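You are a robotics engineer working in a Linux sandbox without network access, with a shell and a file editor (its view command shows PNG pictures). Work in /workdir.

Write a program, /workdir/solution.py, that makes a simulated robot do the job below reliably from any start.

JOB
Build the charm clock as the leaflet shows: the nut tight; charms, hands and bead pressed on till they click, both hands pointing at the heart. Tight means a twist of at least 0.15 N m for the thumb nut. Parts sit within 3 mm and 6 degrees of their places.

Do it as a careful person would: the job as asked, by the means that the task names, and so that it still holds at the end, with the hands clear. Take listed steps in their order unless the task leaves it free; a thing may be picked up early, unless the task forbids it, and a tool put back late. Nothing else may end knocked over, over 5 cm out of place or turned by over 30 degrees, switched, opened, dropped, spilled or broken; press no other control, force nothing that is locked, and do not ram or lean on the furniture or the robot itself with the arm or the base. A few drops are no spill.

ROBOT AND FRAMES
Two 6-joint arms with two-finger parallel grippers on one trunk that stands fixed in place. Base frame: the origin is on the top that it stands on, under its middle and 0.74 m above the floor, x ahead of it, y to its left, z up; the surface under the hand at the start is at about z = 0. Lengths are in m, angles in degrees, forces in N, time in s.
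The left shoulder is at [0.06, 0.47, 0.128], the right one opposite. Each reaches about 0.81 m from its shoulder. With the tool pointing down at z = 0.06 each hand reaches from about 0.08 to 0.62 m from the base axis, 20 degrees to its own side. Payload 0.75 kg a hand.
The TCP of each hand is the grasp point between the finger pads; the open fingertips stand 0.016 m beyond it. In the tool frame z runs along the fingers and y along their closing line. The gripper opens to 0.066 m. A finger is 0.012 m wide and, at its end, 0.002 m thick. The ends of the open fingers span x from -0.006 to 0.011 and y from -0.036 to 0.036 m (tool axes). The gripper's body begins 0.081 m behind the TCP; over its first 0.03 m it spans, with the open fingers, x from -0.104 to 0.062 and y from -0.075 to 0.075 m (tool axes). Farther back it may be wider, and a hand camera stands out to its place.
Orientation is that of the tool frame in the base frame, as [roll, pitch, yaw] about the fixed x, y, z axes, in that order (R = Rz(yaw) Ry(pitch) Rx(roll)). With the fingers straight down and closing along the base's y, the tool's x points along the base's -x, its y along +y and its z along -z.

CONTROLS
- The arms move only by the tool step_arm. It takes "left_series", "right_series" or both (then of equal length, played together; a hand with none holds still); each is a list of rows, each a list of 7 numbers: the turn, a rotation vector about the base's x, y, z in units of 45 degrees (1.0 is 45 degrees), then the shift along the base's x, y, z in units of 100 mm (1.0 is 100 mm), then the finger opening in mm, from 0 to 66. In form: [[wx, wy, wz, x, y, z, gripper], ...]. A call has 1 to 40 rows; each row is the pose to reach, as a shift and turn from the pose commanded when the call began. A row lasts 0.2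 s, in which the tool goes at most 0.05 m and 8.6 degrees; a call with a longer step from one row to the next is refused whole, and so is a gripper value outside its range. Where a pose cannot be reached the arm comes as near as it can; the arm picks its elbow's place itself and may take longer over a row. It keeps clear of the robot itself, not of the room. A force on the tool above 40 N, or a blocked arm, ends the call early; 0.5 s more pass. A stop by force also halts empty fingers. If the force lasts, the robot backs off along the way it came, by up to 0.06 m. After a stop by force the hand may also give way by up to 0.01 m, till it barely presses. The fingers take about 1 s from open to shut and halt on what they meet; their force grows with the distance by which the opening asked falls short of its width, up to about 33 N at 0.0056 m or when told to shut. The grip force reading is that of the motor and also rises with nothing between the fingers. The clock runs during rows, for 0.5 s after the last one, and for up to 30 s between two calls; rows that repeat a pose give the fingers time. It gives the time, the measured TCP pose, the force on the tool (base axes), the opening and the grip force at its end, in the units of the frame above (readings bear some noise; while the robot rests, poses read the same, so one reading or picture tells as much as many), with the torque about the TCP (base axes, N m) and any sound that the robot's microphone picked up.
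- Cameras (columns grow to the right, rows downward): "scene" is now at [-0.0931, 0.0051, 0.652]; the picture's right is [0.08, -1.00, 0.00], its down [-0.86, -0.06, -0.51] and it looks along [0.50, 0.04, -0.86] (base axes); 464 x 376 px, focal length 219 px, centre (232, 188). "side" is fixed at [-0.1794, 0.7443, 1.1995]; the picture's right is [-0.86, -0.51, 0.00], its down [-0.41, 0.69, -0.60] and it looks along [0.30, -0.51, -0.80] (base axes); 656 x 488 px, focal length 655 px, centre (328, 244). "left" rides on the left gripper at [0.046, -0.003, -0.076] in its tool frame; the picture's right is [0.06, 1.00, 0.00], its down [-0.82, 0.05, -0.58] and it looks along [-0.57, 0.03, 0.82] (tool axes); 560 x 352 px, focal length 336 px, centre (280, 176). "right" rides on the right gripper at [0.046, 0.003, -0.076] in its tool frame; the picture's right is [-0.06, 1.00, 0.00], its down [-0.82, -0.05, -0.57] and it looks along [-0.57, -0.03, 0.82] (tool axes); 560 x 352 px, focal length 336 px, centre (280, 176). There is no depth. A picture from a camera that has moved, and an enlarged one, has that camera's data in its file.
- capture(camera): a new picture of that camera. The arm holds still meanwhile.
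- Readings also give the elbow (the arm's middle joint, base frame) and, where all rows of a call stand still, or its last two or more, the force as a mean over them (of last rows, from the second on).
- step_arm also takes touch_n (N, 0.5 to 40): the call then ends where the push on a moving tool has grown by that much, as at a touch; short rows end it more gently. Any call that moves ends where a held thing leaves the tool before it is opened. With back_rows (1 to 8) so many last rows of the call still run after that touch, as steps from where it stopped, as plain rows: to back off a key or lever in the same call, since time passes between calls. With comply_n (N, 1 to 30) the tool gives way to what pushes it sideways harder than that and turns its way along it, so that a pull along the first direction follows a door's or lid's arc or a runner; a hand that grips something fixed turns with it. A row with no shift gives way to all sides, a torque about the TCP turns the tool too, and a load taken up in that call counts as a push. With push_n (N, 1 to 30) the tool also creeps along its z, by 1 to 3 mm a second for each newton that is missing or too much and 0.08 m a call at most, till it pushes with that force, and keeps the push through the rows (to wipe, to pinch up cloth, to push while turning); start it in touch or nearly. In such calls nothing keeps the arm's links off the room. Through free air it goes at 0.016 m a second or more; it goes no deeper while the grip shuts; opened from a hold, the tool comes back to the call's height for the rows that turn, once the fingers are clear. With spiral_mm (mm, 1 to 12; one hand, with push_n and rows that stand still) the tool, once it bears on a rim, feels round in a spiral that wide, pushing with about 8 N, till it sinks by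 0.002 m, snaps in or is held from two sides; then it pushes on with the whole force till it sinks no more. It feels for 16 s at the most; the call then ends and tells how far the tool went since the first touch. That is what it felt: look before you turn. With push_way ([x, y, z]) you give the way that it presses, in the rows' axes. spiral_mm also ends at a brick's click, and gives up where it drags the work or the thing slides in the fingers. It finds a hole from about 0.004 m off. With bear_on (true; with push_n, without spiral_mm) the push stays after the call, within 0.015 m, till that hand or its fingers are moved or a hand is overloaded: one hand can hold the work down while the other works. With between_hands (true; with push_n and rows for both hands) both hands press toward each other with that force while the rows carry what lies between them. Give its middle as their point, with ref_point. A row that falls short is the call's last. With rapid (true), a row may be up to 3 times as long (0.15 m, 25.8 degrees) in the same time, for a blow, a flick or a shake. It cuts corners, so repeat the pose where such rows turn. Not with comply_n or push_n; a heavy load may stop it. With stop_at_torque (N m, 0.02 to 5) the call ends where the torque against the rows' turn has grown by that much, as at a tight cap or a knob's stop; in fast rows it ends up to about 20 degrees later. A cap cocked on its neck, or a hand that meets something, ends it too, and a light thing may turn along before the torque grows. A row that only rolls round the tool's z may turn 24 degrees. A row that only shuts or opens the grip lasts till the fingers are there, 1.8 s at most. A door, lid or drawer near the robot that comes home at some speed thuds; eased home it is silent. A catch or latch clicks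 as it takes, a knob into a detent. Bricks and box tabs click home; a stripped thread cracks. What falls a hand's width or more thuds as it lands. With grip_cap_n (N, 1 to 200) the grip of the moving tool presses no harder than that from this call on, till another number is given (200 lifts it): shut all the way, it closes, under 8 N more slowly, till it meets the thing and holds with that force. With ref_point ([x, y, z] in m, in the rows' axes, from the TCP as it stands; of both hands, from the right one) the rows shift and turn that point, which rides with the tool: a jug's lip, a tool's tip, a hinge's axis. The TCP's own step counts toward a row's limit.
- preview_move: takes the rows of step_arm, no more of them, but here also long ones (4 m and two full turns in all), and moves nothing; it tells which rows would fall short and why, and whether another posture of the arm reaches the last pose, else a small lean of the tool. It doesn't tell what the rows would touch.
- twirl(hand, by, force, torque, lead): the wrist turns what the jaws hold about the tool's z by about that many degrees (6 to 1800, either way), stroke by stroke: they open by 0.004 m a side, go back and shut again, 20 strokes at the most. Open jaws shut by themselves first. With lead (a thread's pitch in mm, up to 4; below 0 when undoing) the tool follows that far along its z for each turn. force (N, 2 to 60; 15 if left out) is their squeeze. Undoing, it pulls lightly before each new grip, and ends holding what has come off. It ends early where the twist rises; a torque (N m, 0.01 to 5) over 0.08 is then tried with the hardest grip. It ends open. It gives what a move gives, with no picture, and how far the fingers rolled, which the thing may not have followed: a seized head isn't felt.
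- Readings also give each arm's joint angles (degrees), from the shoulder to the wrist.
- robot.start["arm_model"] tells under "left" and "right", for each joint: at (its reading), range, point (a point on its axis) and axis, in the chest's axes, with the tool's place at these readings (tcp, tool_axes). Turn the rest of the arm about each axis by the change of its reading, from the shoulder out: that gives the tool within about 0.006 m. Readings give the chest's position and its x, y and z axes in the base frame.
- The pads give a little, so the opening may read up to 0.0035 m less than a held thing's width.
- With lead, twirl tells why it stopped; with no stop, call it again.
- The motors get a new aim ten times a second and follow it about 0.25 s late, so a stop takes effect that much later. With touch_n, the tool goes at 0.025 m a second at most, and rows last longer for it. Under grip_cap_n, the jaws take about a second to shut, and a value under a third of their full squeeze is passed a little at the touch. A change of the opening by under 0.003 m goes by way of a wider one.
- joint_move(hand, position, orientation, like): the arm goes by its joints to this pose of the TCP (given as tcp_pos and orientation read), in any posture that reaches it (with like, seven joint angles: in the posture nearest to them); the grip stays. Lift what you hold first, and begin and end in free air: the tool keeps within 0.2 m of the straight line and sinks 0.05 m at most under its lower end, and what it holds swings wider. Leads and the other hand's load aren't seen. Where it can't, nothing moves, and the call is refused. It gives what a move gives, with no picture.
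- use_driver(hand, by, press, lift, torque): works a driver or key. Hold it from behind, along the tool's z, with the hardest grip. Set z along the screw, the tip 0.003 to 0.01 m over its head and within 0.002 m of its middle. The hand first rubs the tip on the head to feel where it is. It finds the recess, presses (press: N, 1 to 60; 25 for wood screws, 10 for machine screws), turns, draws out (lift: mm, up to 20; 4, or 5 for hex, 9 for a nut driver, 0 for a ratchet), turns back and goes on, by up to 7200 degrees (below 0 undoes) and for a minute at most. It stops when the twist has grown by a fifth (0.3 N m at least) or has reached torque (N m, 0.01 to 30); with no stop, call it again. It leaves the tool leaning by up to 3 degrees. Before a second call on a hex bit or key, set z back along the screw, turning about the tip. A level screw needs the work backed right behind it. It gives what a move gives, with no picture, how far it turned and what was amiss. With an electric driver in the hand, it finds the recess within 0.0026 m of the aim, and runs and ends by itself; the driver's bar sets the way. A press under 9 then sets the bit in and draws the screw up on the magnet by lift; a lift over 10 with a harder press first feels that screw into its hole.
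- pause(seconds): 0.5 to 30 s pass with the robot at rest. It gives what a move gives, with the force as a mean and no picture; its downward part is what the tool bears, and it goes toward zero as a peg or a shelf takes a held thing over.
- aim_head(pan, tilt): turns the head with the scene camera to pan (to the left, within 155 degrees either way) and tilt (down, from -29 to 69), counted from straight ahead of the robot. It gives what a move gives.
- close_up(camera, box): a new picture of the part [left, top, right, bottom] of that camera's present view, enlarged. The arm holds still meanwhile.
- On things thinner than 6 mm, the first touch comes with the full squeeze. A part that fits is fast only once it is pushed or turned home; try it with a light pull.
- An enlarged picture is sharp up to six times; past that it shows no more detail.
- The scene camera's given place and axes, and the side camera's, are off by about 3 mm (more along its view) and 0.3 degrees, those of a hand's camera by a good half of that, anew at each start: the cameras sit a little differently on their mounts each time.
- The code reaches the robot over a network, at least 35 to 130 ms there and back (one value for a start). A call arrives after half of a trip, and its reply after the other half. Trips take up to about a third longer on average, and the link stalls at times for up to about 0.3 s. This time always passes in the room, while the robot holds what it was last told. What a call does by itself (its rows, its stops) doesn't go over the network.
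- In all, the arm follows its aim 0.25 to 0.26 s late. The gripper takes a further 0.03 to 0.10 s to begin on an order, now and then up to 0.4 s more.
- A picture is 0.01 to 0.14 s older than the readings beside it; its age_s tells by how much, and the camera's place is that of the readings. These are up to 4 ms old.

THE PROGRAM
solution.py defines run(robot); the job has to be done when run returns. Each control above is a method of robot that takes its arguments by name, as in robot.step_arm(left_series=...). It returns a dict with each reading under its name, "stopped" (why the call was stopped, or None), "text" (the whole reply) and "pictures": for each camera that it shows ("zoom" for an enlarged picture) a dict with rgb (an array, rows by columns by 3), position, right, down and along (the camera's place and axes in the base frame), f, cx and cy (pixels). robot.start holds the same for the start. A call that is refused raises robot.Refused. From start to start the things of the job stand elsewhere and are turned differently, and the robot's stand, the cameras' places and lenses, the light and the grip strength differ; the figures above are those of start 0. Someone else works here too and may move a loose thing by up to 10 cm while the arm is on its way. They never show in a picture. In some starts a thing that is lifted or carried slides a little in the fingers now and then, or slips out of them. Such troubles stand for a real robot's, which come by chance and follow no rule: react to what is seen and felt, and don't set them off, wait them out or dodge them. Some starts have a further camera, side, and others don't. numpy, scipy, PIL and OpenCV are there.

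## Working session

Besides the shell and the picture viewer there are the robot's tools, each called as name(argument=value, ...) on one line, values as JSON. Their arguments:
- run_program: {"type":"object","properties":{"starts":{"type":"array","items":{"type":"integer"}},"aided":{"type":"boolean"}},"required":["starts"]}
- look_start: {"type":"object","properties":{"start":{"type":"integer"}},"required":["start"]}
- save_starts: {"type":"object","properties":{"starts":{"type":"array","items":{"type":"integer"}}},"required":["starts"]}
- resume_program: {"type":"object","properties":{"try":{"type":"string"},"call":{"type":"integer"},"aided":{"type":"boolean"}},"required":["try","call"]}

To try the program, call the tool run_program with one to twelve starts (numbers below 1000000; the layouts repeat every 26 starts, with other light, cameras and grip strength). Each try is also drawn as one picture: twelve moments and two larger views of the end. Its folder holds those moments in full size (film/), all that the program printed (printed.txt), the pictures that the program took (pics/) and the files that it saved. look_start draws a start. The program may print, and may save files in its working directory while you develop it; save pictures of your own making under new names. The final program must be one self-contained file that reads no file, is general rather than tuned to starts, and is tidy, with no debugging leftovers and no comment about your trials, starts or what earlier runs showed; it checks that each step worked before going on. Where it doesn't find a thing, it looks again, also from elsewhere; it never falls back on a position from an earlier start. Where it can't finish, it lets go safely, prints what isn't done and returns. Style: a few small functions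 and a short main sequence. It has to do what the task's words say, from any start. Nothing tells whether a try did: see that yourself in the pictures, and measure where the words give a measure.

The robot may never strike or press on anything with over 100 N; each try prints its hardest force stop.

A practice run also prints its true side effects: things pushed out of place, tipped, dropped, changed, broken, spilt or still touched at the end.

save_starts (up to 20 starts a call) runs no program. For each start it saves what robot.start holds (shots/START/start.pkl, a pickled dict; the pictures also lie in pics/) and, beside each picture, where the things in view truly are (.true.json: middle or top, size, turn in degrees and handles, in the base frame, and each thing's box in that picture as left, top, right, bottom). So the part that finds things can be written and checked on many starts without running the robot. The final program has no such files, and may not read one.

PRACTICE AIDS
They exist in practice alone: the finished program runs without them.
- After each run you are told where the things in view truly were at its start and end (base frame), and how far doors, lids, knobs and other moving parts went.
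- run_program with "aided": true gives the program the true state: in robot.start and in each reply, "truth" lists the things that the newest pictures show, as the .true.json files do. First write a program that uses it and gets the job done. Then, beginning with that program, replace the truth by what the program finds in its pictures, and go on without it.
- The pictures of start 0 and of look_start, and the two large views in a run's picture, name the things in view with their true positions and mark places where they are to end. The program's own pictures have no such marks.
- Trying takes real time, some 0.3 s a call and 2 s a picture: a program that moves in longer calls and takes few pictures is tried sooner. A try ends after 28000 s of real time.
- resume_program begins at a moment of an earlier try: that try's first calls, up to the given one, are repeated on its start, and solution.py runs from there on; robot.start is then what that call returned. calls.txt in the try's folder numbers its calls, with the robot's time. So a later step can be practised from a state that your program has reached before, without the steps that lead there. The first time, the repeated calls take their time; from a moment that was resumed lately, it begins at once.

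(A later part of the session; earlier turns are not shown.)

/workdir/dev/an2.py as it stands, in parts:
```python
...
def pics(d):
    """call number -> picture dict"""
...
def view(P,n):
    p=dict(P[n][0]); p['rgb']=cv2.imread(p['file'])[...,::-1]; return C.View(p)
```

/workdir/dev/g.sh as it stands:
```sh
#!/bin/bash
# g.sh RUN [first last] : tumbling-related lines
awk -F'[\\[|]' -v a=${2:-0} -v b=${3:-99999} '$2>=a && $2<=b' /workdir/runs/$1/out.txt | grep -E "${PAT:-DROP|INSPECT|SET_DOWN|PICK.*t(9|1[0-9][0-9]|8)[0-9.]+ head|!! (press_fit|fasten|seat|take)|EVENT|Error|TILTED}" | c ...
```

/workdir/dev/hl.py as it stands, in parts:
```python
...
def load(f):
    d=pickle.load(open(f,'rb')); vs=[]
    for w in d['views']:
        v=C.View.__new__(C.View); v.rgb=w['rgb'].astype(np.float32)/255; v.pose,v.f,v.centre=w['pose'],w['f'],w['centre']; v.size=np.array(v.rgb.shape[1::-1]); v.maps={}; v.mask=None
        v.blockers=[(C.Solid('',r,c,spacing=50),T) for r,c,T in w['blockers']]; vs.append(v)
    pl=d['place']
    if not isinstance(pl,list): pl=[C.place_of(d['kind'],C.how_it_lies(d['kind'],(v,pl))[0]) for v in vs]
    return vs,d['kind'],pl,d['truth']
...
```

```bash
cd /workdir; for s in 267 274 276 278; do echo == $s; grep -n "EVENT pop" runs/046_start$s/out.txt | cut -d: -f1 | while read n; do sed -n "$((n-6)),$((n+1))p" runs/046_start$s/out.txt | cut -c1-135; echo; done; done | head -100
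```

```text
== 267
[328|373s]    r cmd[-0.4 -0.6 -3.5]0° got[ 0.2 -0.4 -3.3] z54.7 F[0.1 0.5 0.9] Tz0.03 w24.5 
[329|374s]    r cmd[-0.5 -0.4 -3.5]0° got[-0.3 -0.4 -3.7] z51.0 F[-0.2  0.5  1.8] Tz-0.03 w24.5 
[330|374s]    r cmd[-0.3 -0.1 -3.5]0° got[ 0.2  0.4 -2.1] z48.9 F[-0.4  0.4  2.8] Tz0.01 w24.5 snap
[330|374s]  lowered to [-0.7 -0.6  0.2] [-0.8 -0.3 -1.0] F3
[331|375s]    r cmd[ 0.0  0.0 -3.5]0° got[ 0.1  0.1 -0.4] z48.5 F[-1.0 -3.4 10.0] Tz0.02 w24.5 
[332|376s]    r cmd[0.0 0.0 4.0]0° got[0.0 0.0 0.0] z48.5 F[ 0.0 -1.0  6.7] Tz0.00 w24.5 
[333|377s] EVENT pop None
[333|377s]    r cmd[0.0 0.0 0.0]0° got[ 2.9 -1.9 -0.1] z48.4 F[ 0.5 -2.0  3.8] Tz0.05 w31.3 pop

[350|401s]  sight star [294.7  45.0  30.5] y-152.0 t0.3 d [ 0.1 -0.3  0.7] share 0.95
[351|402s]    l cmd[  0.9  -0.8 -15.4]0° got[  1.1  -2.2 -13.9] z53.2 F[ 0.6 -0.1  1.2] Tz0.03 w40.7 
[352|403s]    l cmd[-0.2  1.4 -4.1]0° got[-0.3  0.1 -3.7] z49.5 F[-0.1  0.0  1.0] Tz0.01 w40.7 
[353|404s]    l cmd[ 0.1  1.3 -0.4]0° got[-0.7  1.4 -2.1] z47.4 F[ 0.6 -1.7  6.7] Tz0.02 w40.7 
[354|404s]  sight star [294.6  44.7  31.8] y-151.7 t0.4 d [-0.1 -0.3  1.3] share 0.95
[355|405s]    l cmd[0.0 0.0 0.0]0° got[-0.3 -0.8  0.4] z47.6 F[ 0.2 -1.1  5.0] Tz0.03 w24.9 snap
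[356|406s] EVENT pop None
[356|406s]    l cmd[ 4.1 -0.3 47.9]2° got[ 2.9  2.9 30.5] z78.1 F[ 0.8 -0.6 -2.6] Tz0.01 w24.6 pop

[454|524s]    l cmd[ 0.2 -0.9 -3.5]0° got[ 0.1 -1.0 -3.9] z55.9 F[-1.1  1.0  0.4] Tz0.04 w26.2 
[455|525s]    l cmd[ 0.1 -0.3 -3.5]0° got[ 0.3 -1.0 -2.3] z53.6 F[-0.2 -0.1  1.5] Tz0.05 w26.2 
[456|526s]    l cmd[-0.1  0.3 -3.5]0° got[-0.6  0.2 -2.9] z50.7 F[-0.4 -0.4  3.0] Tz0.09 w26.2 snap
[456|526s]  lowered to [ 0.5  0.3 -0.7] [ 0.8  0.3 -0.4] F3
[457|527s]    l cmd[ 0.0  0.0 -3.5]0° got[-0.2 -0.1 -0.5] z50.2 F[-3.2 -0.1 13.7] Tz0.14 w26.2 
[458|528s]    l cmd[0.0 0.0 5.5]0° got[0.1 0.0 0.1] z50.3 F[ 0.8 -1.3  4.7] Tz0.03 w26.2 
[459|529s] EVENT pop None
[459|529s]    l cmd[0.0 0.0 0.0]0° got[-0.1  0.1  0.2] z50.5 F[ 1.1 -0.9 -0.3] Tz0.06 w33.6 pop

[522|591s]    r cmd[ 0.6  0.7 -3.5]0° got[-0.0  0.5 -3.6] z56.5 F[-1.4 -3.8  0.3] Tz0.02 w26.5 
[523|592s]    r cmd[ 0.6  0.4 -3.5]0° got[ 1.0  1.0 -3.7] z52.8 F[-1.8 -3.6  0.2] Tz0.04 w26.5 
[524|592s]    r cmd[ 0.0 -0.2 -3.5]0° got[ 0.4  0.7 -0.4] z52.4 F[-0.7 -1.7  2.4] Tz0.02 w26.5 
[525|593s]    r cmd[-0.2 -0.6 -3.5]0° got[ 0.0  0.0 -2.2] z50.2 F[-1.2 -4.5 10.7] Tz0.03 w26.5 snap
[525|593s]  lowered to [-0.4 -1.1  0.4] [-0.3  0.6  0.5] F11
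[526|594s]    r cmd[0.0 0.0 4.3]0° got[0.0 0.0 0.0] z50.2 F[-0.4 -1.4  4.5] Tz-0.01 w26.5 
[527|595s] EVENT pop None
[527|595s]    r cmd[0.0 0.0 0.0]0° got[-2.6  1.5  0.1] z50.3 F[0.6 2.7 6.0] Tz-0.02 w33.5 pop

== 274
[396|446s]  lower from [ -1.3  -0.9 -10.6] [-0.5 -0.0  0.7]
[397|447s]    r cmd[-0.8 -0.6 -3.5]0° got[-2.4 -0.6 -2.9] z53.6 F[0.3 1.5 0.8] Tz-0.01 w24.4 
[398|448s]    r cmd[ 0.6 -0.2 -3.5]0° got[-0.3 -0.6 -3.2] z50.4 F[0.2 0.4 2.1] Tz0.01 w24.4 
[399|449s]    r cmd[ 0.8  0.2 -3.5]0° got[-0.5  0.7 -3.8] z46.6 F[0.5 0.0 1.1] Tz-0.05 w24.4 
[400|449s]    r cmd[ 1.1 -0.2 -3.5]0° got[-0.3 -0.4 -1.4] z45.2 F[-0.3 -1.6  5.4] Tz0.02 w24.4 snap
[400|449s]  lowered to [ 2.2 -0.0  0.6] [-0.6 -0.1  0.6] F5
[401|450s] EVENT pop None
[401|450s]    r cmd[ 0.0  0.0 -3.5]0° got[ 0.0  0.1 -0.1] z45.1 F[-1.8 -5.0 13.2] Tz0.00 w24.4 pop

[399|449s]    r cmd[ 0.8  0.2 -3.5]0° got[-0.5  0.7 -3.8] z46.6 F[0.5 0.0 1.1] Tz-0.05 w24.4 
[400|449s]    r cmd[ 1.1 -0.2 -3.5]0° got[-0.3 -0.4 -1.4] z45.2 F[-0.3 -1.6  5.4] Tz0.02 w24.4 snap
[400|449s]  lowered to [ 2.2 -0.0  0.6] [-0.6 -0.1  0.6] F5
[401|450s] EVENT pop None
[401|450s]    r cmd[ 0.0  0.0 -3.5]0° got[ 0.0  0.1 -0.1] z45.1 F[-1.8 -5.0 13.2] Tz0.00 w24.4 pop
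[402|451s]    r cmd[0.0 0.0 5.3]0° got[0.0 0.0 0.0] z45.1 F[-2.4 -4.1  5.5] Tz-0.05 w24.4 snap
[403|452s] EVENT pop None
[403|452s]    r cmd[0.0 0.0 0.0]0° got[-0.3 -0.2  0.3] z45.4 F[-0.8 -0.2 -0.1] Tz0.01 w31.5 pop

== 276
[538|524s]    r cmd[ 0.1 -0.4 -3.5]0° got[-0.1 -0.4 -3.7] z48.7 F[0.5 0.4 2.5] Tz0.02 w26.5 
[539|524s]    r cmd[ 0.1 -0.2 -3.5]0° got[ 0.3  0.1 -1.2] z47.5 F[-0.2 -0.1  7.8] Tz0.00 w26.5 snap
[539|524s]  lowered to [-0.1 -0.4 -0.6] [-0.8  0.0  0.3] F8
[540|525s]    r cmd[0.0 0.0 3.1]0° got[0.0 0.0 0.0] z47.5 F[-0.3 -0.3  4.7] Tz0.01 w26.5 
[541|526s]    r cmd[0.0 0.0 0.0]0° got[ 0.0 -0.1 -0.2] z47.3 F[1.3 1.1 1.3] Tz-0.02 w33.5 
[541|526s]  release roll 54.1
[542|527s] EVENT pop None
[542|527s]    r cmd[ 0.0  0.0 40.0]0° got[-2.0 -3.7 18.6] z65.9 F[-0.3  0.1 -2.0] Tz0.01 w33.5 pop

[562|553s]  sight pink flower [367.3 -51.0  29.5] y-2.1 t0.4 d [ 0.0  0.5 -0.2] share 0.94
[563|554s]    r cmd[  0.0   0.7 -13.2]0° got[ -0.7   2.2 -12.7] z50.8 F[0.9 0.8 1.9] Tz-0.01 w41.8 
[564|555s]    r cmd[ 0.7 -1.5 -2.7]0° got[-0.6 -1.1 -3.9] z46.9 F[1.0 1.2 1.1] Tz-0.01 w41.8 
[565|556s]    r cmd[ 1.3 -0.4  0.0]0° got[-0.2 -0.5 -1.2] z45.7 F[-2.0 -1.9  0.2] Tz0.02 w41.8 
[566|556s]  sight pink flower [367.0 -50.8  29.7] y-1.8 t0.6 d [-0.3  0.1  0.2] share 0.97
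[567|557s]    r cmd[0.0 0.0 0.0]0° got[0.4 0.5 0.2] z45.6 F[-0.5  0.7  1.1] Tz0.00 w26.9 snap
[568|559s] EVENT pop None
[568|559s]    r cmd[ 6.2 -6.1 50.1]1° got[ 5.6 -9.5 33.4] z79.0 F[ 1.0  2.3 -0.7] Tz0.02 w26.9 pop

== 278
[693|789s]    l cmd[ 0.0 -0.1 -3.5]0° got[ 0.1 -0.5 -3.8] z76.5 F[-0.5  0.0  1.6] Tz-0.04 w15.0 
[694|790s]    l cmd[-0.1  0.2 -3.5]0° got[-0.1 -0.4 -3.4] z73.1 F[-0.2  0.4  2.0] Tz0.01 w15.0 
[695|790s]    l cmd[ 0.0  0.4 -3.5]0° got[-0.1  0.7 -3.2] z69.9 F[ 1.1 -0.8  1.9] Tz-0.01 w15.0 
[696|791s]    l cmd[ 0.1 -0.0 -3.5]0° got[-0.2 -0.2 -3.4] z66.5 F[-0.7  0.4  5.6] Tz0.00 w15.0 snap
[696|791s]  lowered to [0.3 0.2 0.6] [0.8 0.1 0.1] F6
[697|792s]    l cmd[ 0.0  0.0 -3.5]0° got[ 0.1 -0.1 -0.4] z66.1 F[-2.6  4.9 18.0] Tz0.03 w15.0 
[698|793s] EVENT pop None
[698|793s]    l cmd[0.0 0.0 7.2]0° got[-0.6  1.5  0.0] z66.1 F[ 0.4 -1.7 -1.1] Tz0.02 w15.0 pop
```

```bash
cd /workdir; PAT="PICK|held|lower|SPIRAL|!!|follow|clock " dev/g.sh 046_start274 906 1117; cat dev/final.py | head -40
```

```text
[910|1024s] PICK bead right cost 3.9 at [ 397.6 -139.0    0.0] y-0.6 t0.0 heading -226 tilt -10 spin 30
[931|1043s]  held bead [-0.3 -0.2 21.1] d [-2.3 -0.2  4.2] [ 0.0 -0.2 -0.0] share 1.00 SLID
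[931|1043s]  clock [253.9   0.4  -2.6] y-4.2 t0.0 d [ 2.9 -5.4 -3.3] lean [ 1.4 -1.0  0.0] share 0.94
[934|1046s]  held bead [-0.4 -0.1 21.2] d [-0.0  0.1  0.1] [-0.0 -0.1 -0.0] share 1.00 
[934|1046s]  follow [254.1   0.6  -2.7] y-4.0 t0.0 d [ 0.2  0.1 -0.1] share 0.97
[934|1046s]  lower from [-1.0  0.3 -9.3] [ 0.5 -0.3 -0.0]
[938|1050s]  lowered to [ 0.1 -0.4 -3.9] [-0.4  0.1  0.0] F8
[939|1066s] SPIRAL None 
[942|1069s]  held bead [-0.8 -0.2 21.4] d [-0.5 -0.1  0.2] [-0.0  0.0  0.0] share 1.00 
[942|1069s]  clock [254.2   0.5  -2.5] y-4.2 t0.0 d [ 0.1 -0.0  0.2] lean [ 1.6 -0.9  0.0] share 0.96
[946|1072s]  held bead [-0.7 -0.2 21.1] d [ 0.1  0.0 -0.3] [ 0.0 -0.1  0.0] share 1.00 
[946|1072s]  follow [253.8   0.8  -2.7] y-4.0 t0.0 d [-0.4  0.2 -0.2] share 0.97
[948|1073s]  held bead [-0.7 -0.2 21.1] d [-0.0  0.0  0.0] [ 0.0  0.0 -0.0] share 1.00 
[948|1073s]  follow [253.3   0.5  -2.5] y-4.0 t0.0 d [-0.5 -0.3  0.2] share 0.97
[952|1076s]  held bead [-0.5 -0.2 20.8] d [ 0.3  0.0 -0.4] [ 0.0  0.0 -0.0] share 1.00 
[952|1076s]  follow [253.8   0.7  -2.4] y-4.0 t0.0 d [0.5 0.1 0.1] share 0.98
[952|1076s]  lower from [ -0.0   0.4 -10.4] [-0.0  0.0 -0.0]
[956|1079s]  lowered to [-0.7 -1.7 -3.5] [-0.7  0.1 -0.1] F9
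[957|1096s] SPIRAL None 
[960|1098s]  held bead [-0.8 -0.2 21.2] d [-0.3 -0.0  0.4] [ 0.0  0.1 -0.0] share 0.98 
[960|1098s]  clock [253.9   0.8  -2.1] y-4.2 t0.0 d [0.0 0.1 0.3] lean [ 1.7 -0.9  0.0] share 0.97
[964|1102s]  held bead [-0.6 -0.2 20.9] d [ 0.2  0.0 -0.3] [-0.0 -0.1  0.0] share 1.00 
[964|1102s]  follow [253.2   0.8  -2.6] y-4.0 t0.0 d [-0.6 -0.0 -0.5] share 0.97
[964|1102s]  lower from [ -1.0  -0.1 -11.4] [0.1 0.1 0.3]
[970|1107s]  lowered to [-0.4 -0.8 -3.4] [-1.1  0.6  0.4] F8
[971|1124s] SPIRAL None 
[972|1124s] !! press_fit the bead did not click
[975|1130s] find_clock [245.4   9.6   0.0] y-1.3 t0.0 leaflet [475.0 -80.0   0.0] y0.0 t0.0
[983|1137s]  lower from [  0.1   4.7 -22.6] [-0.3 -0.1  0.6]
[991|1143s]  lowered to [-1.7 -2.3  3.8] [-0.3 -0.1  0.5] F8
[1004|1158s] PICK bead right cost 3.9 at [ 404.9 -151.7    0.0] y56.7 t0.0 heading -258 tilt -10 spin 90
[1015|1172s]  held bead [ 3.9 -0.1 20.1] d [ 0.1 -0.1  0.3] [ 0.1 -0.1 -0.0] share 1.00 
[1015|1172s]  clock [253.5   1.0  -2.5] y-4.0 t0.0 d [ 8.2 -8.6 -2.5] lean [ 1.5 -0.9  0.0] share 0.98
[1018|1175s]  held bead [ 3.9 -0.0 20.0] d [ 0.1  0.0 -0.1] [-0.1  0.0  0.0] share 1.00 
[1018|1175s]  follow [253.3   0.7  -2.8] y-3.8 t0.0 d [-0.2 -0.2 -0.2] share 0.98
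[1018|1175s]  lower from [ -1.2   0.7 -12.2] [ 0.6 -0.1  0.1]
[1023|1179s]  lowered to [-1.0 -0.8 -3.8] [-0.5  0.4  0.4] F10
[1024|1191s] SPIRAL None  it sank and bears again, or is held from two sides; the com
[1026|1193s]  held bead [ 2.6 -0.2 21.8] d [-1.3 -0.2  1.8] [-0.1 -0.6  0.0] share 1.00 
[1026|1193s]  clock [253.3   1.2  -2.0] y-3.9 t0.0 d [0.0 0.5 0.8] lean [ 1.4 -0.9  0.0] share 0.98
[1029|1195s]  held bead [ 3.0 -0.1 21.1] d [ 0.3  0.1 -0.7] [-0.0  0.1  0.0] share 0.98 
[1029|1195s]  follow [253.4   0.7  -2.7] y-3.8 t0.0 d [ 0.0 -0.5 -0.7] share 0.97
[1029|1195s]  lower from [ -0.4   0.6 -14.7] [0.0 0.0 0.2]
[1037|1202s]  lowered to [-0.3 -0.6 -1.0] [-1.4  0.6  0.1] F9
[1038|1219s] SPIRAL None 
[1041|1221s]  held bead [ 2.6 -0.2 21.7] d [-0.3 -0.1  0.6] [ 0.0 -0.1 -0.0] share 1.00 
[1041|1221s]  clock [253.6   4.1  -1.9] y-4.1 t0.0 d [0.2 3.4 0.8] lean [ 1.4 -0.9  0.0] share 0.97
[1045|1224s]  held bead [ 2.9 -0.0 21.2] d [ 0.2  0.2 -0.5] [-0.1  0.1  0.0] share 1.00 
[1045|1224s]  follow [253.0   4.4  -2.7] y-4.1 t0.0 d [-0.6  0.3 -0.8] share 0.98
[1049|1227s]  held bead [ 2.9 -0.1 21.0] d [ 0.0 -0.0 -0.1] [-0.0  0.0 -0.0] share 1.00 
[1049|1227s]  follow [253.2   4.4  -2.6] y-4.0 t0.0 d [ 0.2 -0.0  0.1] share 0.98
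[1049|1227s]  lower from [ 0.3  0.4 -8.0] [ 0.7 -0.0  0.5]
[1053|1230s]  lowered to [-0.4 -0.9 -1.4] [0.1 0.1 0.5] F12
[1054|1247s] SPIRAL None 
[1055|1248s] !! press_fit the bead did not click
[1058|1254s] find_clock [242.1   9.9   0.0] y-1.5 t0.0 leaflet [475.0 -80.0   0.0] y0.0 t0.0
[1066|1261s]  lower from [ -3.2   0.9 -22.2] [-0.1  0.0  0.5]
[1074|1267s]  lowered to [ 0.2 -0.3  4.6] [-0.2  0.0  0.5] F8
[1087|1282s] PICK bead right cost 3.9 at [ 402.0 -155.8    0.0] y80.1 t0.0 heading -40 tilt -10 spin 105
[1103|1299s]  held bead [ 2.4 -0.2 22.6] d [-1.5 -0.2  4.0] [-0.1 -0.3  0.0] share 0.96 SLID
[1103|1299s]  clock [250.4   1.6   0.1] y-4.1 t0.0 d [ 8.3 -8.3  0.1] lean [ 1.9 -0.1  0.0] share 0.93
[1106|1302s]  held bead [ 2.1 -0.2 23.2] d [-0.3  0.0  0.6] [ 0.1  0.0 -0.0] share 1.00 
[1106|1302s]  follow [250.6   1.7  -0.6] y-3.9 t0.0 d [ 0.2  0.1 -0.7] share 0.91
[1106|1302s]  lower from [ 0.6  0.5 -8.1] [ 0.0 -0.3 -0.3]
[1110|1305s]  lowered to [-1.0 -0.8 -3.7] [-0.8  0.0 -0.3] F11
[1111|1312s] SPIRAL snap  it sank and bears again, or is held from two sides; the com
[1117|1318s] find_clock [241.8   6.9   0.0] y-1.5 t0.0 leaflet [475.0 -80.0   0.0] y0.0 t0.0
"""end state from the truth in aided logs"""
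import sys,glob,pickle,numpy as np
def wrap(a,p): return (a+p/2)%p-p/2
for a in sys.argv[1:]:
  for d in sorted(glob.glob(f'/workdir/runs/{a}*')):
    try: L=pickle.load(open(d+'/log.pkl','rb'))
    except Exception: continue
    for e in L[::-1]:
        T=e[3].get('truth') or []
        if len(T)>8 and any(t['name']=='clock case' for t in T): break
    else: continue
    c=next(t for t in T if t['name']=='clock case'); out=[]
    for t in T:
        if 'charm' in t['name'] or 'hand' in t['name'] or 'dial' in t['name']:
            p=72 if t['name'][:4] in('star','flow') else 360
            out.append(f"{t['name'][:2]}{wrap(t['yaw']-c['yaw'],p):+.0f}")
    print(d.split('/')[-1],e[0],'/',L[-1][0],' '.join(out))
```

```bash
cd /workdir; python3 dev/final.py 046; grep -h "held bead" runs/046_start*/out.txt | awk '{print}' | cut -c1-100 | head -60; ls runs/046_start274/ov | awk -F. '$1>=915 && $1<=935'
```

```text
046_start261 819 / 819 cl-1 fl-1 st-1 fl-1 he+0 fl+0 fl-1 st+0 fl-1 fl+0 st-1 fl+1 fl-1 ho-1
046_start267 853 / 853 cl+0 fl+0 st+1 fl+0 he+0 fl-1 fl+0 st+1 fl+0 fl+1 st+0 fl+0 fl+1 ho+0
046_start271 1142 / 1142 cl+0 fl+0 st+0 fl+1 he-1 fl+0 fl+0 st+0 fl+1 fl+0 st+0 fl+0 fl+1 ho+0
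046_start273 622 / 622 cl+0 fl+0 st+0 fl-1 he-1 fl+0 fl+1 st-1 fl+0 fl+0 st+0 fl+0 fl+0 ho-1
046_start274 1117 / 1117 cl-1 fl-1 st-2 fl-2 he-2 fl-2 fl-1 st-1 fl-1 fl-1 st-1 fl+0 fl+0 ho-1
046_start275 680 / 680 cl+1 fl+1 st+0 fl+0 he+1 fl+0 fl+1 st+1 fl+1 fl+0 st+1 fl+1 fl+1 ho+0
046_start276 773 / 773 cl+0 fl-1 st+0 fl+0 he-1 fl+0 fl-1 st-1 fl-1 fl-1 st+0 fl-1 fl-1 ho-1
046_start277 668 / 668 cl+0 fl+0 st+0 fl+1 he+1 fl+1 fl+1 st+1 fl+0 fl+1 st+0 fl+0 fl+1 ho+1
046_start278 810 / 810 cl+0 fl+0 st+1 fl+0 he+1 fl+1 fl+0 st+0 fl+1 fl-1 st+1 fl+0 fl+0 ho+3
046_start279 1111 / 1111 cl+0 fl+0 st+0 fl+0 he+1 fl+1 fl+0 st+0 fl+0 fl+1 st+0 fl+0 fl+0 ho+0
046_start281 631 / 631 cl+0 fl+1 st+0 fl+0 he+0 fl+0 fl+0 st+1 fl+0 fl+0 st+0 fl+0 fl+0 ho+1
046_start284 827 / 827 cl+0 fl+1 st+0 fl+0 he+0 fl+0 fl+1 st+1 fl+0 fl+0 st+1 fl+1 fl+0 ho+1
[802|772s]  held bead [ 4.2 -0.2 19.6] d [-0.6 -0.2 -0.1] [ 0.0  0.1 -0.0] share 1.00 
[806|776s]  held bead [ 4.3 -0.1 19.6] d [ 0.0  0.1 -0.0] [-0.2 -0.0  0.0] share 0.96 
[827|876s]  held bead [ 2.5  0.1 21.9] d [-2.1  0.1  4.3] [-0.1  0.7  0.1] share 0.94 SLID
[830|879s]  held bead [ 1.6 -0.1 24.0] d [-1.0 -0.2  2.2] [ 0.2 -0.1 -0.1] share 0.96 
[834|882s]  held bead [ 4.8  0.1 18.8] d [ 3.2  0.2 -5.2] [-0.1 -0.3  0.0] share 0.92 SLID
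[839|886s]  held bead [ 1.7 -0.1 23.9] d [-3.2 -0.2  5.1] [ 0.0  0.2 -0.0] share 1.00 SLID
[843|889s]  held bead [ 5.2  0.2 18.2] d [ 3.6  0.3 -5.7] [ 0.0 -0.3  0.0] share 0.74 SLID
[1128|1240s]  held bead [ 4.1 -0.0 18.7] d [-1.4 -0.0  2.3] [ 0.0 -0.6 -0.0] share 1.00 SLID
[1131|1242s]  held bead [ 4.5 -0.1 17.9] d [ 0.4 -0.1 -0.8] [-0.1  0.2  0.0] share 1.00 
[601|637s]  held bead [ 3.3 -0.2 18.9] d [-1.5 -0.2 -0.2] [ 0.1  0.2 -0.0] share 0.98 
[605|641s]  held bead [ 3.3 -0.3 18.9] d [ 0.0 -0.0  0.0] [ 0.0 -0.1 -0.0] share 0.94 
[610|645s]  held bead [ 3.2 -0.2 19.0] d [-0.1  0.0  0.1] [-0.1 -0.0  0.0] share 0.87 
[931|1043s]  held bead [-0.3 -0.2 21.1] d [-2.3 -0.2  4.2] [ 0.0 -0.2 -0.0] share 1.00 SLID
[934|1046s]  held bead [-0.4 -0.1 21.2] d [-0.0  0.1  0.1] [-0.0 -0.1 -0.0] share 1.00 
[942|1069s]  held bead [-0.8 -0.2 21.4] d [-0.5 -0.1  0.2] [-0.0  0.0  0.0] share 1.00 
[946|1072s]  held bead [-0.7 -0.2 21.1] d [ 0.1  0.0 -0.3] [ 0.0 -0.1  0.0] share 1.00 
[948|1073s]  held bead [-0.7 -0.2 21.1] d [-0.0  0.0  0.0] [ 0.0  0.0 -0.0] share 1.00 
[952|1076s]  held bead [-0.5 -0.2 20.8] d [ 0.3  0.0 -0.4] [ 0.0  0.0 -0.0] share 1.00 
[960|1098s]  held bead [-0.8 -0.2 21.2] d [-0.3 -0.0  0.4] [ 0.0  0.1 -0.0] share 0.98 
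[964|1102s]  held bead [-0.6 -0.2 20.9] d [ 0.2  0.0 -0.3] [-0.0 -0.1  0.0] share 1.00 
[1015|1172s]  held bead [ 3.9 -0.1 20.1] d [ 0.1 -0.1  0.3] [ 0.1 -0.1 -0.0] share 1.00 
[1018|1175s]  held bead [ 3.9 -0.0 20.0] d [ 0.1  0.0 -0.1] [-0.1  0.0  0.0] share 1.00 
[1026|1193s]  held bead [ 2.6 -0.2 21.8] d [-1.3 -0.2  1.8] [-0.1 -0.6  0.0] share 1.00 
[1029|1195s]  held bead [ 3.0 -0.1 21.1] d [ 0.3  0.1 -0.7] [-0.0  0.1  0.0] share 0.98 
[1041|1221s]  held bead [ 2.6 -0.2 21.7] d [-0.3 -0.1  0.6] [ 0.0 -0.1 -0.0] share 1.00 
[1045|1224s]  held bead [ 2.9 -0.0 21.2] d [ 0.2  0.2 -0.5] [-0.1  0.1  0.0] share 1.00 
[1049|1227s]  held bead [ 2.9 -0.1 21.0] d [ 0.0 -0.0 -0.1] [-0.0  0.0 -0.0] share 1.00 
[1103|1299s]  held bead [ 2.4 -0.2 22.6] d [-1.5 -0.2  4.0] [-0.1 -0.3  0.0] share 0.96 SLID
[1106|1302s]  held bead [ 2.1 -0.2 23.2] d [-0.3  0.0  0.6] [ 0.1  0.0 -0.0] share 1.00 
[662|663s]  held bead [ 2.2 -0.1 17.3] d [-0.6 -0.1  1.3] [ 0.0 -0.4  0.0] share 1.00 
[666|666s]  held bead [ 2.4  0.0 17.2] d [ 0.1  0.1 -0.1] [ 0.0 -0.1 -0.0] share 0.98 
[670|669s]  held bead [ 2.4 -0.1 17.1] d [ 0.0 -0.1 -0.0] [ 0.0  0.0 -0.0] share 0.95 
[758|742s]  held bead [ 2.9 -0.1 19.4] d [-0.7 -0.1  0.3] [ 0.0 -0.0 -0.0] share 1.00 
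[762|746s]  held bead [ 3.0 -0.1 19.4] d [ 0.1  0.0 -0.1] [-0.0  0.0  0.0] share 0.98 
[601|616s]  held bead [ 3.0  0.1 19.6] d [-0.4  0.1 -0.1] [ 0.1  0.1 -0.0] share 1.00 
[605|620s]  held bead [ 3.0  0.1 19.7] d [0.0 0.0 0.1] [-0.1 -0.1  0.0] share 1.00 
[612|642s]  held bead [-0.1 -0.2 24.7] d [-3.1 -0.3  5.0] [-0.1 -0.5  0.0] share 1.00 SLID
[655|689s]  held bead [ 3.2 -0.1 19.0] d [-0.4 -0.1  0.4] [ 0.0 -0.0 -0.0] share 1.00 
[657|690s]  held bead [ 3.4 -0.0 18.8] d [ 0.2  0.1 -0.2] [-0.1  0.0  0.0] share 1.00 
[795|888s]  held bead [ 8.7  0.3 20.2] d [1.5 0.3 0.6] [-0.1  0.4  0.1] share 0.82 
[798|894s]  held bead [ 8.7  0.2 20.2] d [ 0.0 -0.1 -0.0] [ 0.1  0.1 -0.1] share 0.95 
[1097|1016s]  held bead [ 3.8  0.0 18.1] d [-0.6  0.0  1.8] [ 0.0 -0.6 -0.0] share 0.96 
[1100|1018s]  held bead [ 3.9  0.1 18.0] d [ 0.1  0.0 -0.1] [-0.1  0.0  0.0] share 0.98 
[608|654s]  held bead [ 2.3 -0.2 20.4] d [-1.0 -0.2  2.1] [ 0.0 -0.7 -0.0] share 1.00 
[611|656s]  held bead [ 2.7 -0.1 19.9] d [ 0.4  0.1 -0.6] [-0.1  0.1  0.0] share 1.00 
[615|659s]  held bead [ 2.6 -0.2 20.0] d [-0.1 -0.0  0.1] [ 0.0 -0.0 -0.0] share 1.00 
[619|662s]  held bead [ 2.4 -0.2 20.2] d [-0.1 -0.0  0.2] [ 0.0 -0.1 -0.0] share 1.00 
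[756|829s]  held bead [ 3.4  0.1 21.2] d [-1.1  0.1  2.6] [-0.0  0.1  0.0] share 1.00 SLID
[759|832s]  held bead [ 3.7  0.1 21.0] d [ 0.3  0.0 -0.2] [-0.0 -0.0  0.0] share 0.91 
[812|902s]  held bead [ 6.3 -0.3 26.7] d [-1.2 -0.3  5.2] [ 0.2  0.2 -0.1] share 1.00 SLID
[815|904s]  held bead [ 6.5 -0.2 26.3] d [ 0.3  0.1 -0.4] [-0.1  0.0  0.0] share 0.96 
0915.jpg
0919.jpg
0924.jpg
0928.jpg
0931.jpg
0934.jpg
```

```bash
cd /workdir; python3 - <<'E'
import cv2,numpy as np
fs=['046_start274/ov/0928','046_start274/ov/0931','046_start274/ov/0934','046_start267/ov/0827','046_start267/ov/0834','046_start284/ov/0812']
ims=[]
for f in fs:
    im=cv2.imread('runs/'+f+'.jpg'); h,w=im.shape[:2]
    c=im[int(h*0.42):int(h*0.92),int(w*0.33):int(w*0.67)]
    c=cv2.resize(c,None,fx=1.7,fy=1.7,interpolation=cv2.INTER_CUBIC); cv2.putText(c,f[4:],(4,18),0,0.6,(255,0,255),2); ims.append(c)
cv2.imwrite('m.png',np.vstack([np.hstack(ims[:3]),np.hstack(ims[3:])]))
E
```

```text
(no output)
```

View /workdir/m.png

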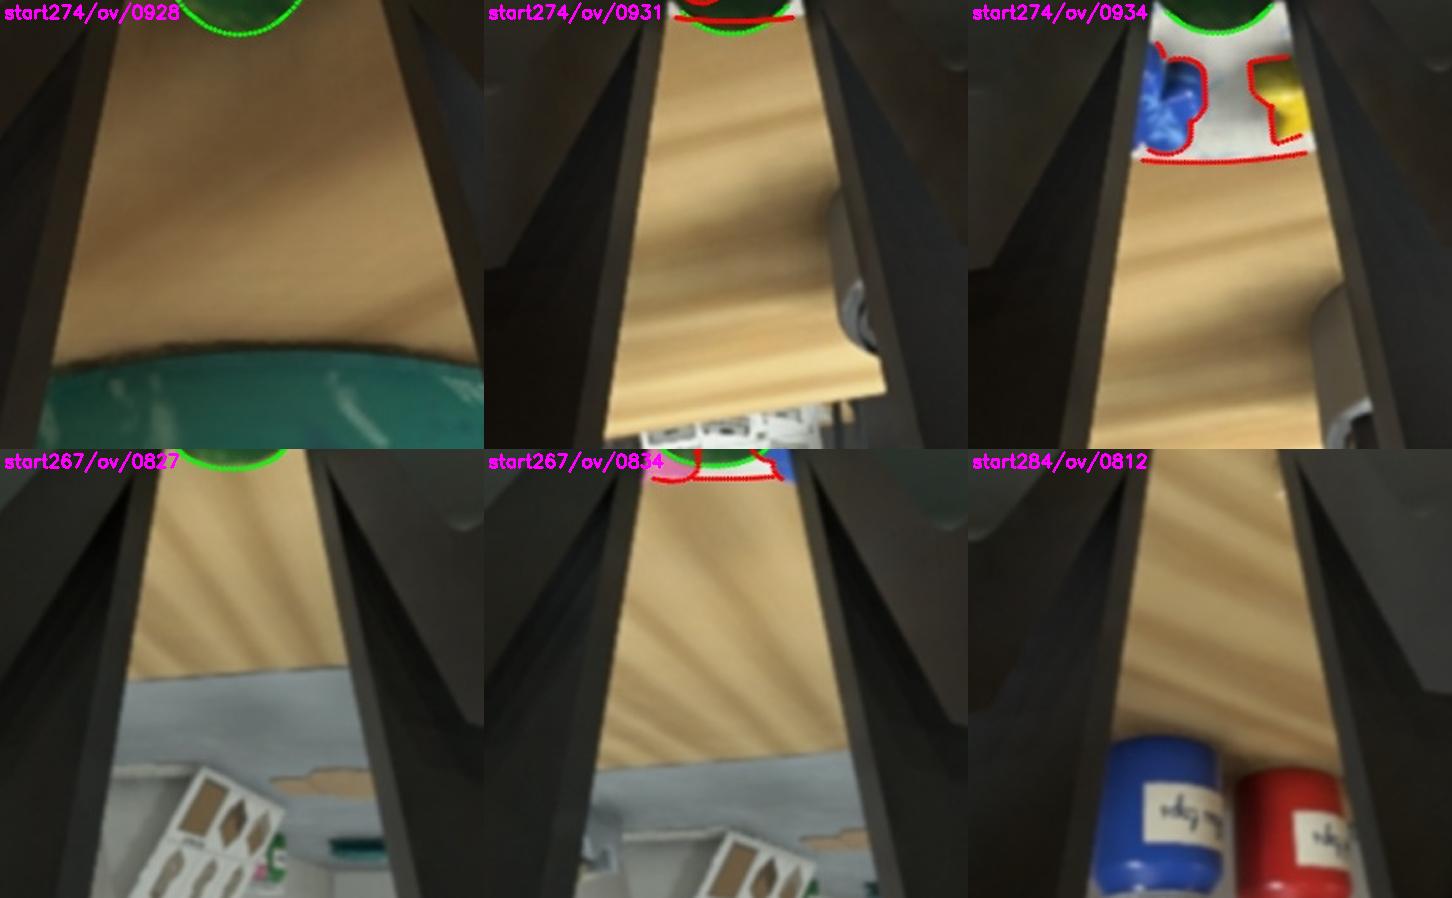

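```bash
cd /workdir; python3 - <<'E'
import cv2,numpy as np,sys
sys.path.insert(0,'dev')
from an2 import *
fs=[('046_start274',928),('046_start274',931),('046_start274',934),('046_start267',827),('046_start284',812)]
top=[];bot=[]
for r,n in fs:
    im=cv2.imread(f'runs/{r}/ov/{n:04d}.jpg'); h,w=im.shape[:2]
    c=im[int(h*0.2):int(h*0.52),int(w*0.41):int(w*0.59)]
    c=cv2.resize(c,(300,336),interpolation=cv2.INTER_CUBIC); cv2.putText(c,f'{r[9:]} {n}',(4,18),0,0.6,(255,0,255),2); top.append(c)
    P=pics('runs/'+r); v=view(P,n); im=(v.rgb[...,::-1]**0.7*255).astype(np.uint8); h,w=im.shape[:2]
    bot.append(cv2.resize(im[int(h*0.2):int(h*0.52),int(w*0.41):int(w*0.59)],(300,336),interpolation=cv2.INTER_CUBIC))
cv2.imwrite('m.png',np.vstack([np.hstack(top),np.hstack(bot)]))
E
cat dev/an2.py
```

```text
import sys,json,glob,pickle,re
sys.path.insert(0,'/workdir/dev')
import numpy as np, cv2, clock as C
np.set_printoptions(precision=2, suppress=True, linewidth=200)
def pics(d):
    """call number -> picture dict"""
    log=pickle.load(open(d+'/log.pkl','rb')); files=sorted(glob.glob(d+'/pics/*.json'),key=lambda f:int(re.match(r'\d+',f.split('/')[-1]).group()))
    files=[f for f in files if 'true' not in f]; meta=[(f,json.load(open(f))) for f in files]
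    out={}; k=0
    for n,name,kw,e,last in log:
        if name in('capture','close_up'):
            p=dict(list(e['pictures'].values())[0])
            for j in range(k,len(meta)):
                if np.allclose(meta[j][1]['position'],p['position'],atol=2e-4) and abs(meta[j][1]['f']-p['f'])<0.6 and abs(meta[j][1]['cx']-p['cx'])<0.6 and abs(meta[j][1]['cy']-p['cy'])<0.6:
                    p['file']=meta[j][0][:-5]+'.png'; k=j+1; break
            out[n]=(p,last,kw)
    return out
def view(P,n):
    p=dict(P[n][0]); p['rgb']=cv2.imread(p['file'])[...,::-1]; return C.View(p)
```

View /workdir/m.png

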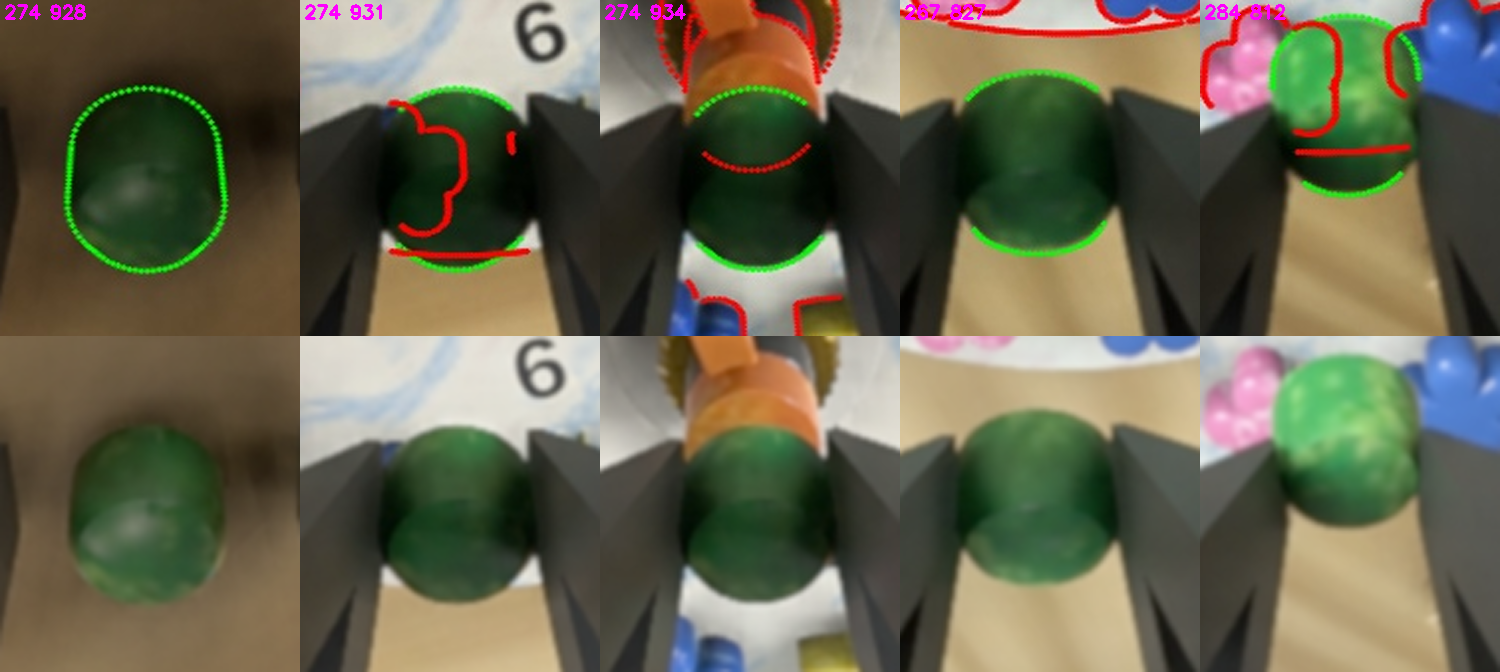

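```bash
cd /workdir; awk -F'[\\[|]' '$2>=911 && $2<=931' runs/046_start274/out.txt | cut -c1-130; python3 - <<'E'
import glob,re,pickle
for d in sorted(glob.glob('/workdir/runs/046*')):
    t=open(d+'/out.txt').read().split('\n'); L={e[0]:e for e in pickle.load(open(d+'/log.pkl','rb'))}
    cur=None;o=[]
    for l in t:
        m=re.search(r'STEP (.*) real',l)
        if m: cur=m.group(1)
        if 'PICK' in l: side=l.split(' cost')[0].split()[-1]
        if cur in('bead','minute hand','hour hand'):
            if 'lowered to' in l: o.append(cur[:3]+' '+re.search(r'\[(.*?)\]',l.split('lowered to')[1]).group(1).split()[-1])
            if 'SPIRAL' in l:
                n=int(l[1:].split('|')[0]); o.append(f"S{(L[n][3][side+'_tcp_pos'][2]-L[n-1][4][side+'_tcp_pos'][2])*1000:.1f}"+('*' if 'snap' in l else ''))
    print(d[-3:],' '.join(o))
E
```

```text
[911|1029s]    r cmd[  70.0  324.4 -241.2]134° got[  72.7  323.0 -239.7] z57.3 F[0.7 1.5 1.6] Tz0.04 w29.4 
[912|1029s]  sight bead [ 396.5 -146.5   -5.8] y-0.6 t0.5 d [-1.0 -7.5 -5.8] share 0.89
[913|1030s]    r cmd[ -9.2  -1.6 -22.3]1° got[-11.5  -2.6 -24.8] z31.7 F[1.0 1.6 0.9] Tz0.04 w29.4 
[914|1030s]    r cmd[ 2.3  1.0 -2.8]0° got[ 0.0 -0.3 -1.7] z30.0 F[-1.7 -1.4  1.2] Tz0.01 w29.4 
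[915|1030s]  sight bead [ 396.6 -146.4   -4.3] y-0.6 t0.7 d [0.1 0.1 1.5] share 0.99
[916|1031s]    r cmd[  1.6   1.6 -11.9]0° got[ 0.5  2.6 -9.1] z20.4 F[0.3 0.1 1.2] Tz0.04 w29.4 
[917|1032s]    r cmd[ 1.1 -1.1 -5.0]0° got[ 0.1  0.3 -4.2] z16.2 F[-2.0 -1.5  3.7] Tz0.02 w29.5 
[918|1033s]    r cmd[ 1.0 -1.4 -0.8]0° got[0.1 0.1 0.0] z16.2 F[-1.0 -2.9  7.2] Tz0.00 w29.9 
[919|1033s]  sight bead [ 396.1 -146.4   -4.3] y-0.6 t1.0 d [-0.6  0.0  0.1] share 0.99
[920|1034s]    r cmd[ 0.0  0.0 18.0]0° got[-3.9 -2.9  2.6] z18.1 F[-0.3  0.0 -1.8] Tz-0.06 w29.3 
[921|1035s]    r cmd[4.6 0.3 0.0]0° got[5.3 1.3 5.3] z23.4 F[-2.2 -1.0 -1.0] Tz-0.06 w29.3 
[922|1036s]    r cmd[-0.7 -1.0 -4.9]0° got[1.1 0.3 0.1] z23.5 F[0.9 0.6 0.7] Tz0.01 w29.3 
[923|1036s]    r cmd[-1.8 -1.3 -5.0]0° got[ 0.4 -0.1 -3.1] z20.4 F[1.8 1.1 0.3] Tz0.00 w29.3 
[924|1036s]  sight bead [ 395.9 -146.0   -4.7] y-0.6 t1.3 d [-1.7  2.0 -3.4] share 1.00
[925|1037s]    r cmd[-3.1 -0.6 -1.3]0° got[-3.5 -1.6 -3.5] z16.4 F[ 2.2  1.7 -0.3] Tz0.06 w29.3 
[926|1038s]    r cmd[0.4 0.9 0.0]0° got[-0.2 -0.1 -0.3] z16.1 F[ 0.2  0.9 -0.2] Tz-0.02 w29.3 
[927|1039s]    r cmd[0.6 1.0 0.0]0° got[0.0 0.0 0.1] z16.2 F[-1.0 -0.8 -0.3] Tz0.08 w29.3 
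[928|1039s]  sight bead [ 396.2 -146.0   -4.4] y-0.6 t1.4 d [-1.6  1.9 -3.2] share 1.00
[929|1040s]    r cmd[0.0 0.0 0.0]0° got[-1.1  0.9  0.6] z16.3 F[-1.2 -1.1 -0.3] Tz0.00 w14.7 
[930|1043s]    r cmd[-145.1  154.3  118.4]27° got[-145.3  155.4  119.3] z135.6 F[-2.2 -5.1 -2.0] Tz-0.06 w14.7 
[931|1043s]  held bead [-0.3 -0.2 21.1] d [-2.3 -0.2  4.2] [ 0.0 -0.2 -0.0] share 1.00 SLID
[931|1043s]  clock [253.9   0.4  -2.6] y-4.2 t0.0 d [ 2.9 -5.4 -3.3] lean [ 1.4 -1.0  0.0] share 0.94
261 hou 0.2 min -0.2 bea 1.4
267 hou -0.4 min -2.6 bea -2.1
271 hou -1.1 min -1.1 bea -4.8 S-4.9*
273 hou -0.1 min -0.2 bea 1.3
274 hou 0.5 min -0.6 bea -3.9 S-0.6 bea -3.5 S-0.4 bea -3.4 S-0.1 bea 3.8 bea -3.8 S-6.5 bea -1.0 S-0.4 bea -1.4 S-3.7 bea 4.6 bea -3.7 S-4.8*
275 hou -0.9 min -0.3 bea -1.2
276 hou -8.1 S-8.3* min -14.8 S-14.4* bea 1.1
277 hou -22.4 S-23.5* min -1.5 bea -2.7 S-6.3 bea -7.9 bea 1.1
278 hou 0.6 hou 0.9 min 0.1 bea -3.3 S-5.1*
279 hou -1.1 min -14.8 S-15.3 min -13.8 S-13.8 min -13.6 S-13.5 min -1.0 min -3.3 bea -4.4 S-4.7*
281 hou 0.6 min -15.6 S-14.2 min -1.5 bea -4.1 S-5.2*
284 hou 0.8 min -0.2 bea -4.1 S-6.1 bea 0.7 bea 1.4
```

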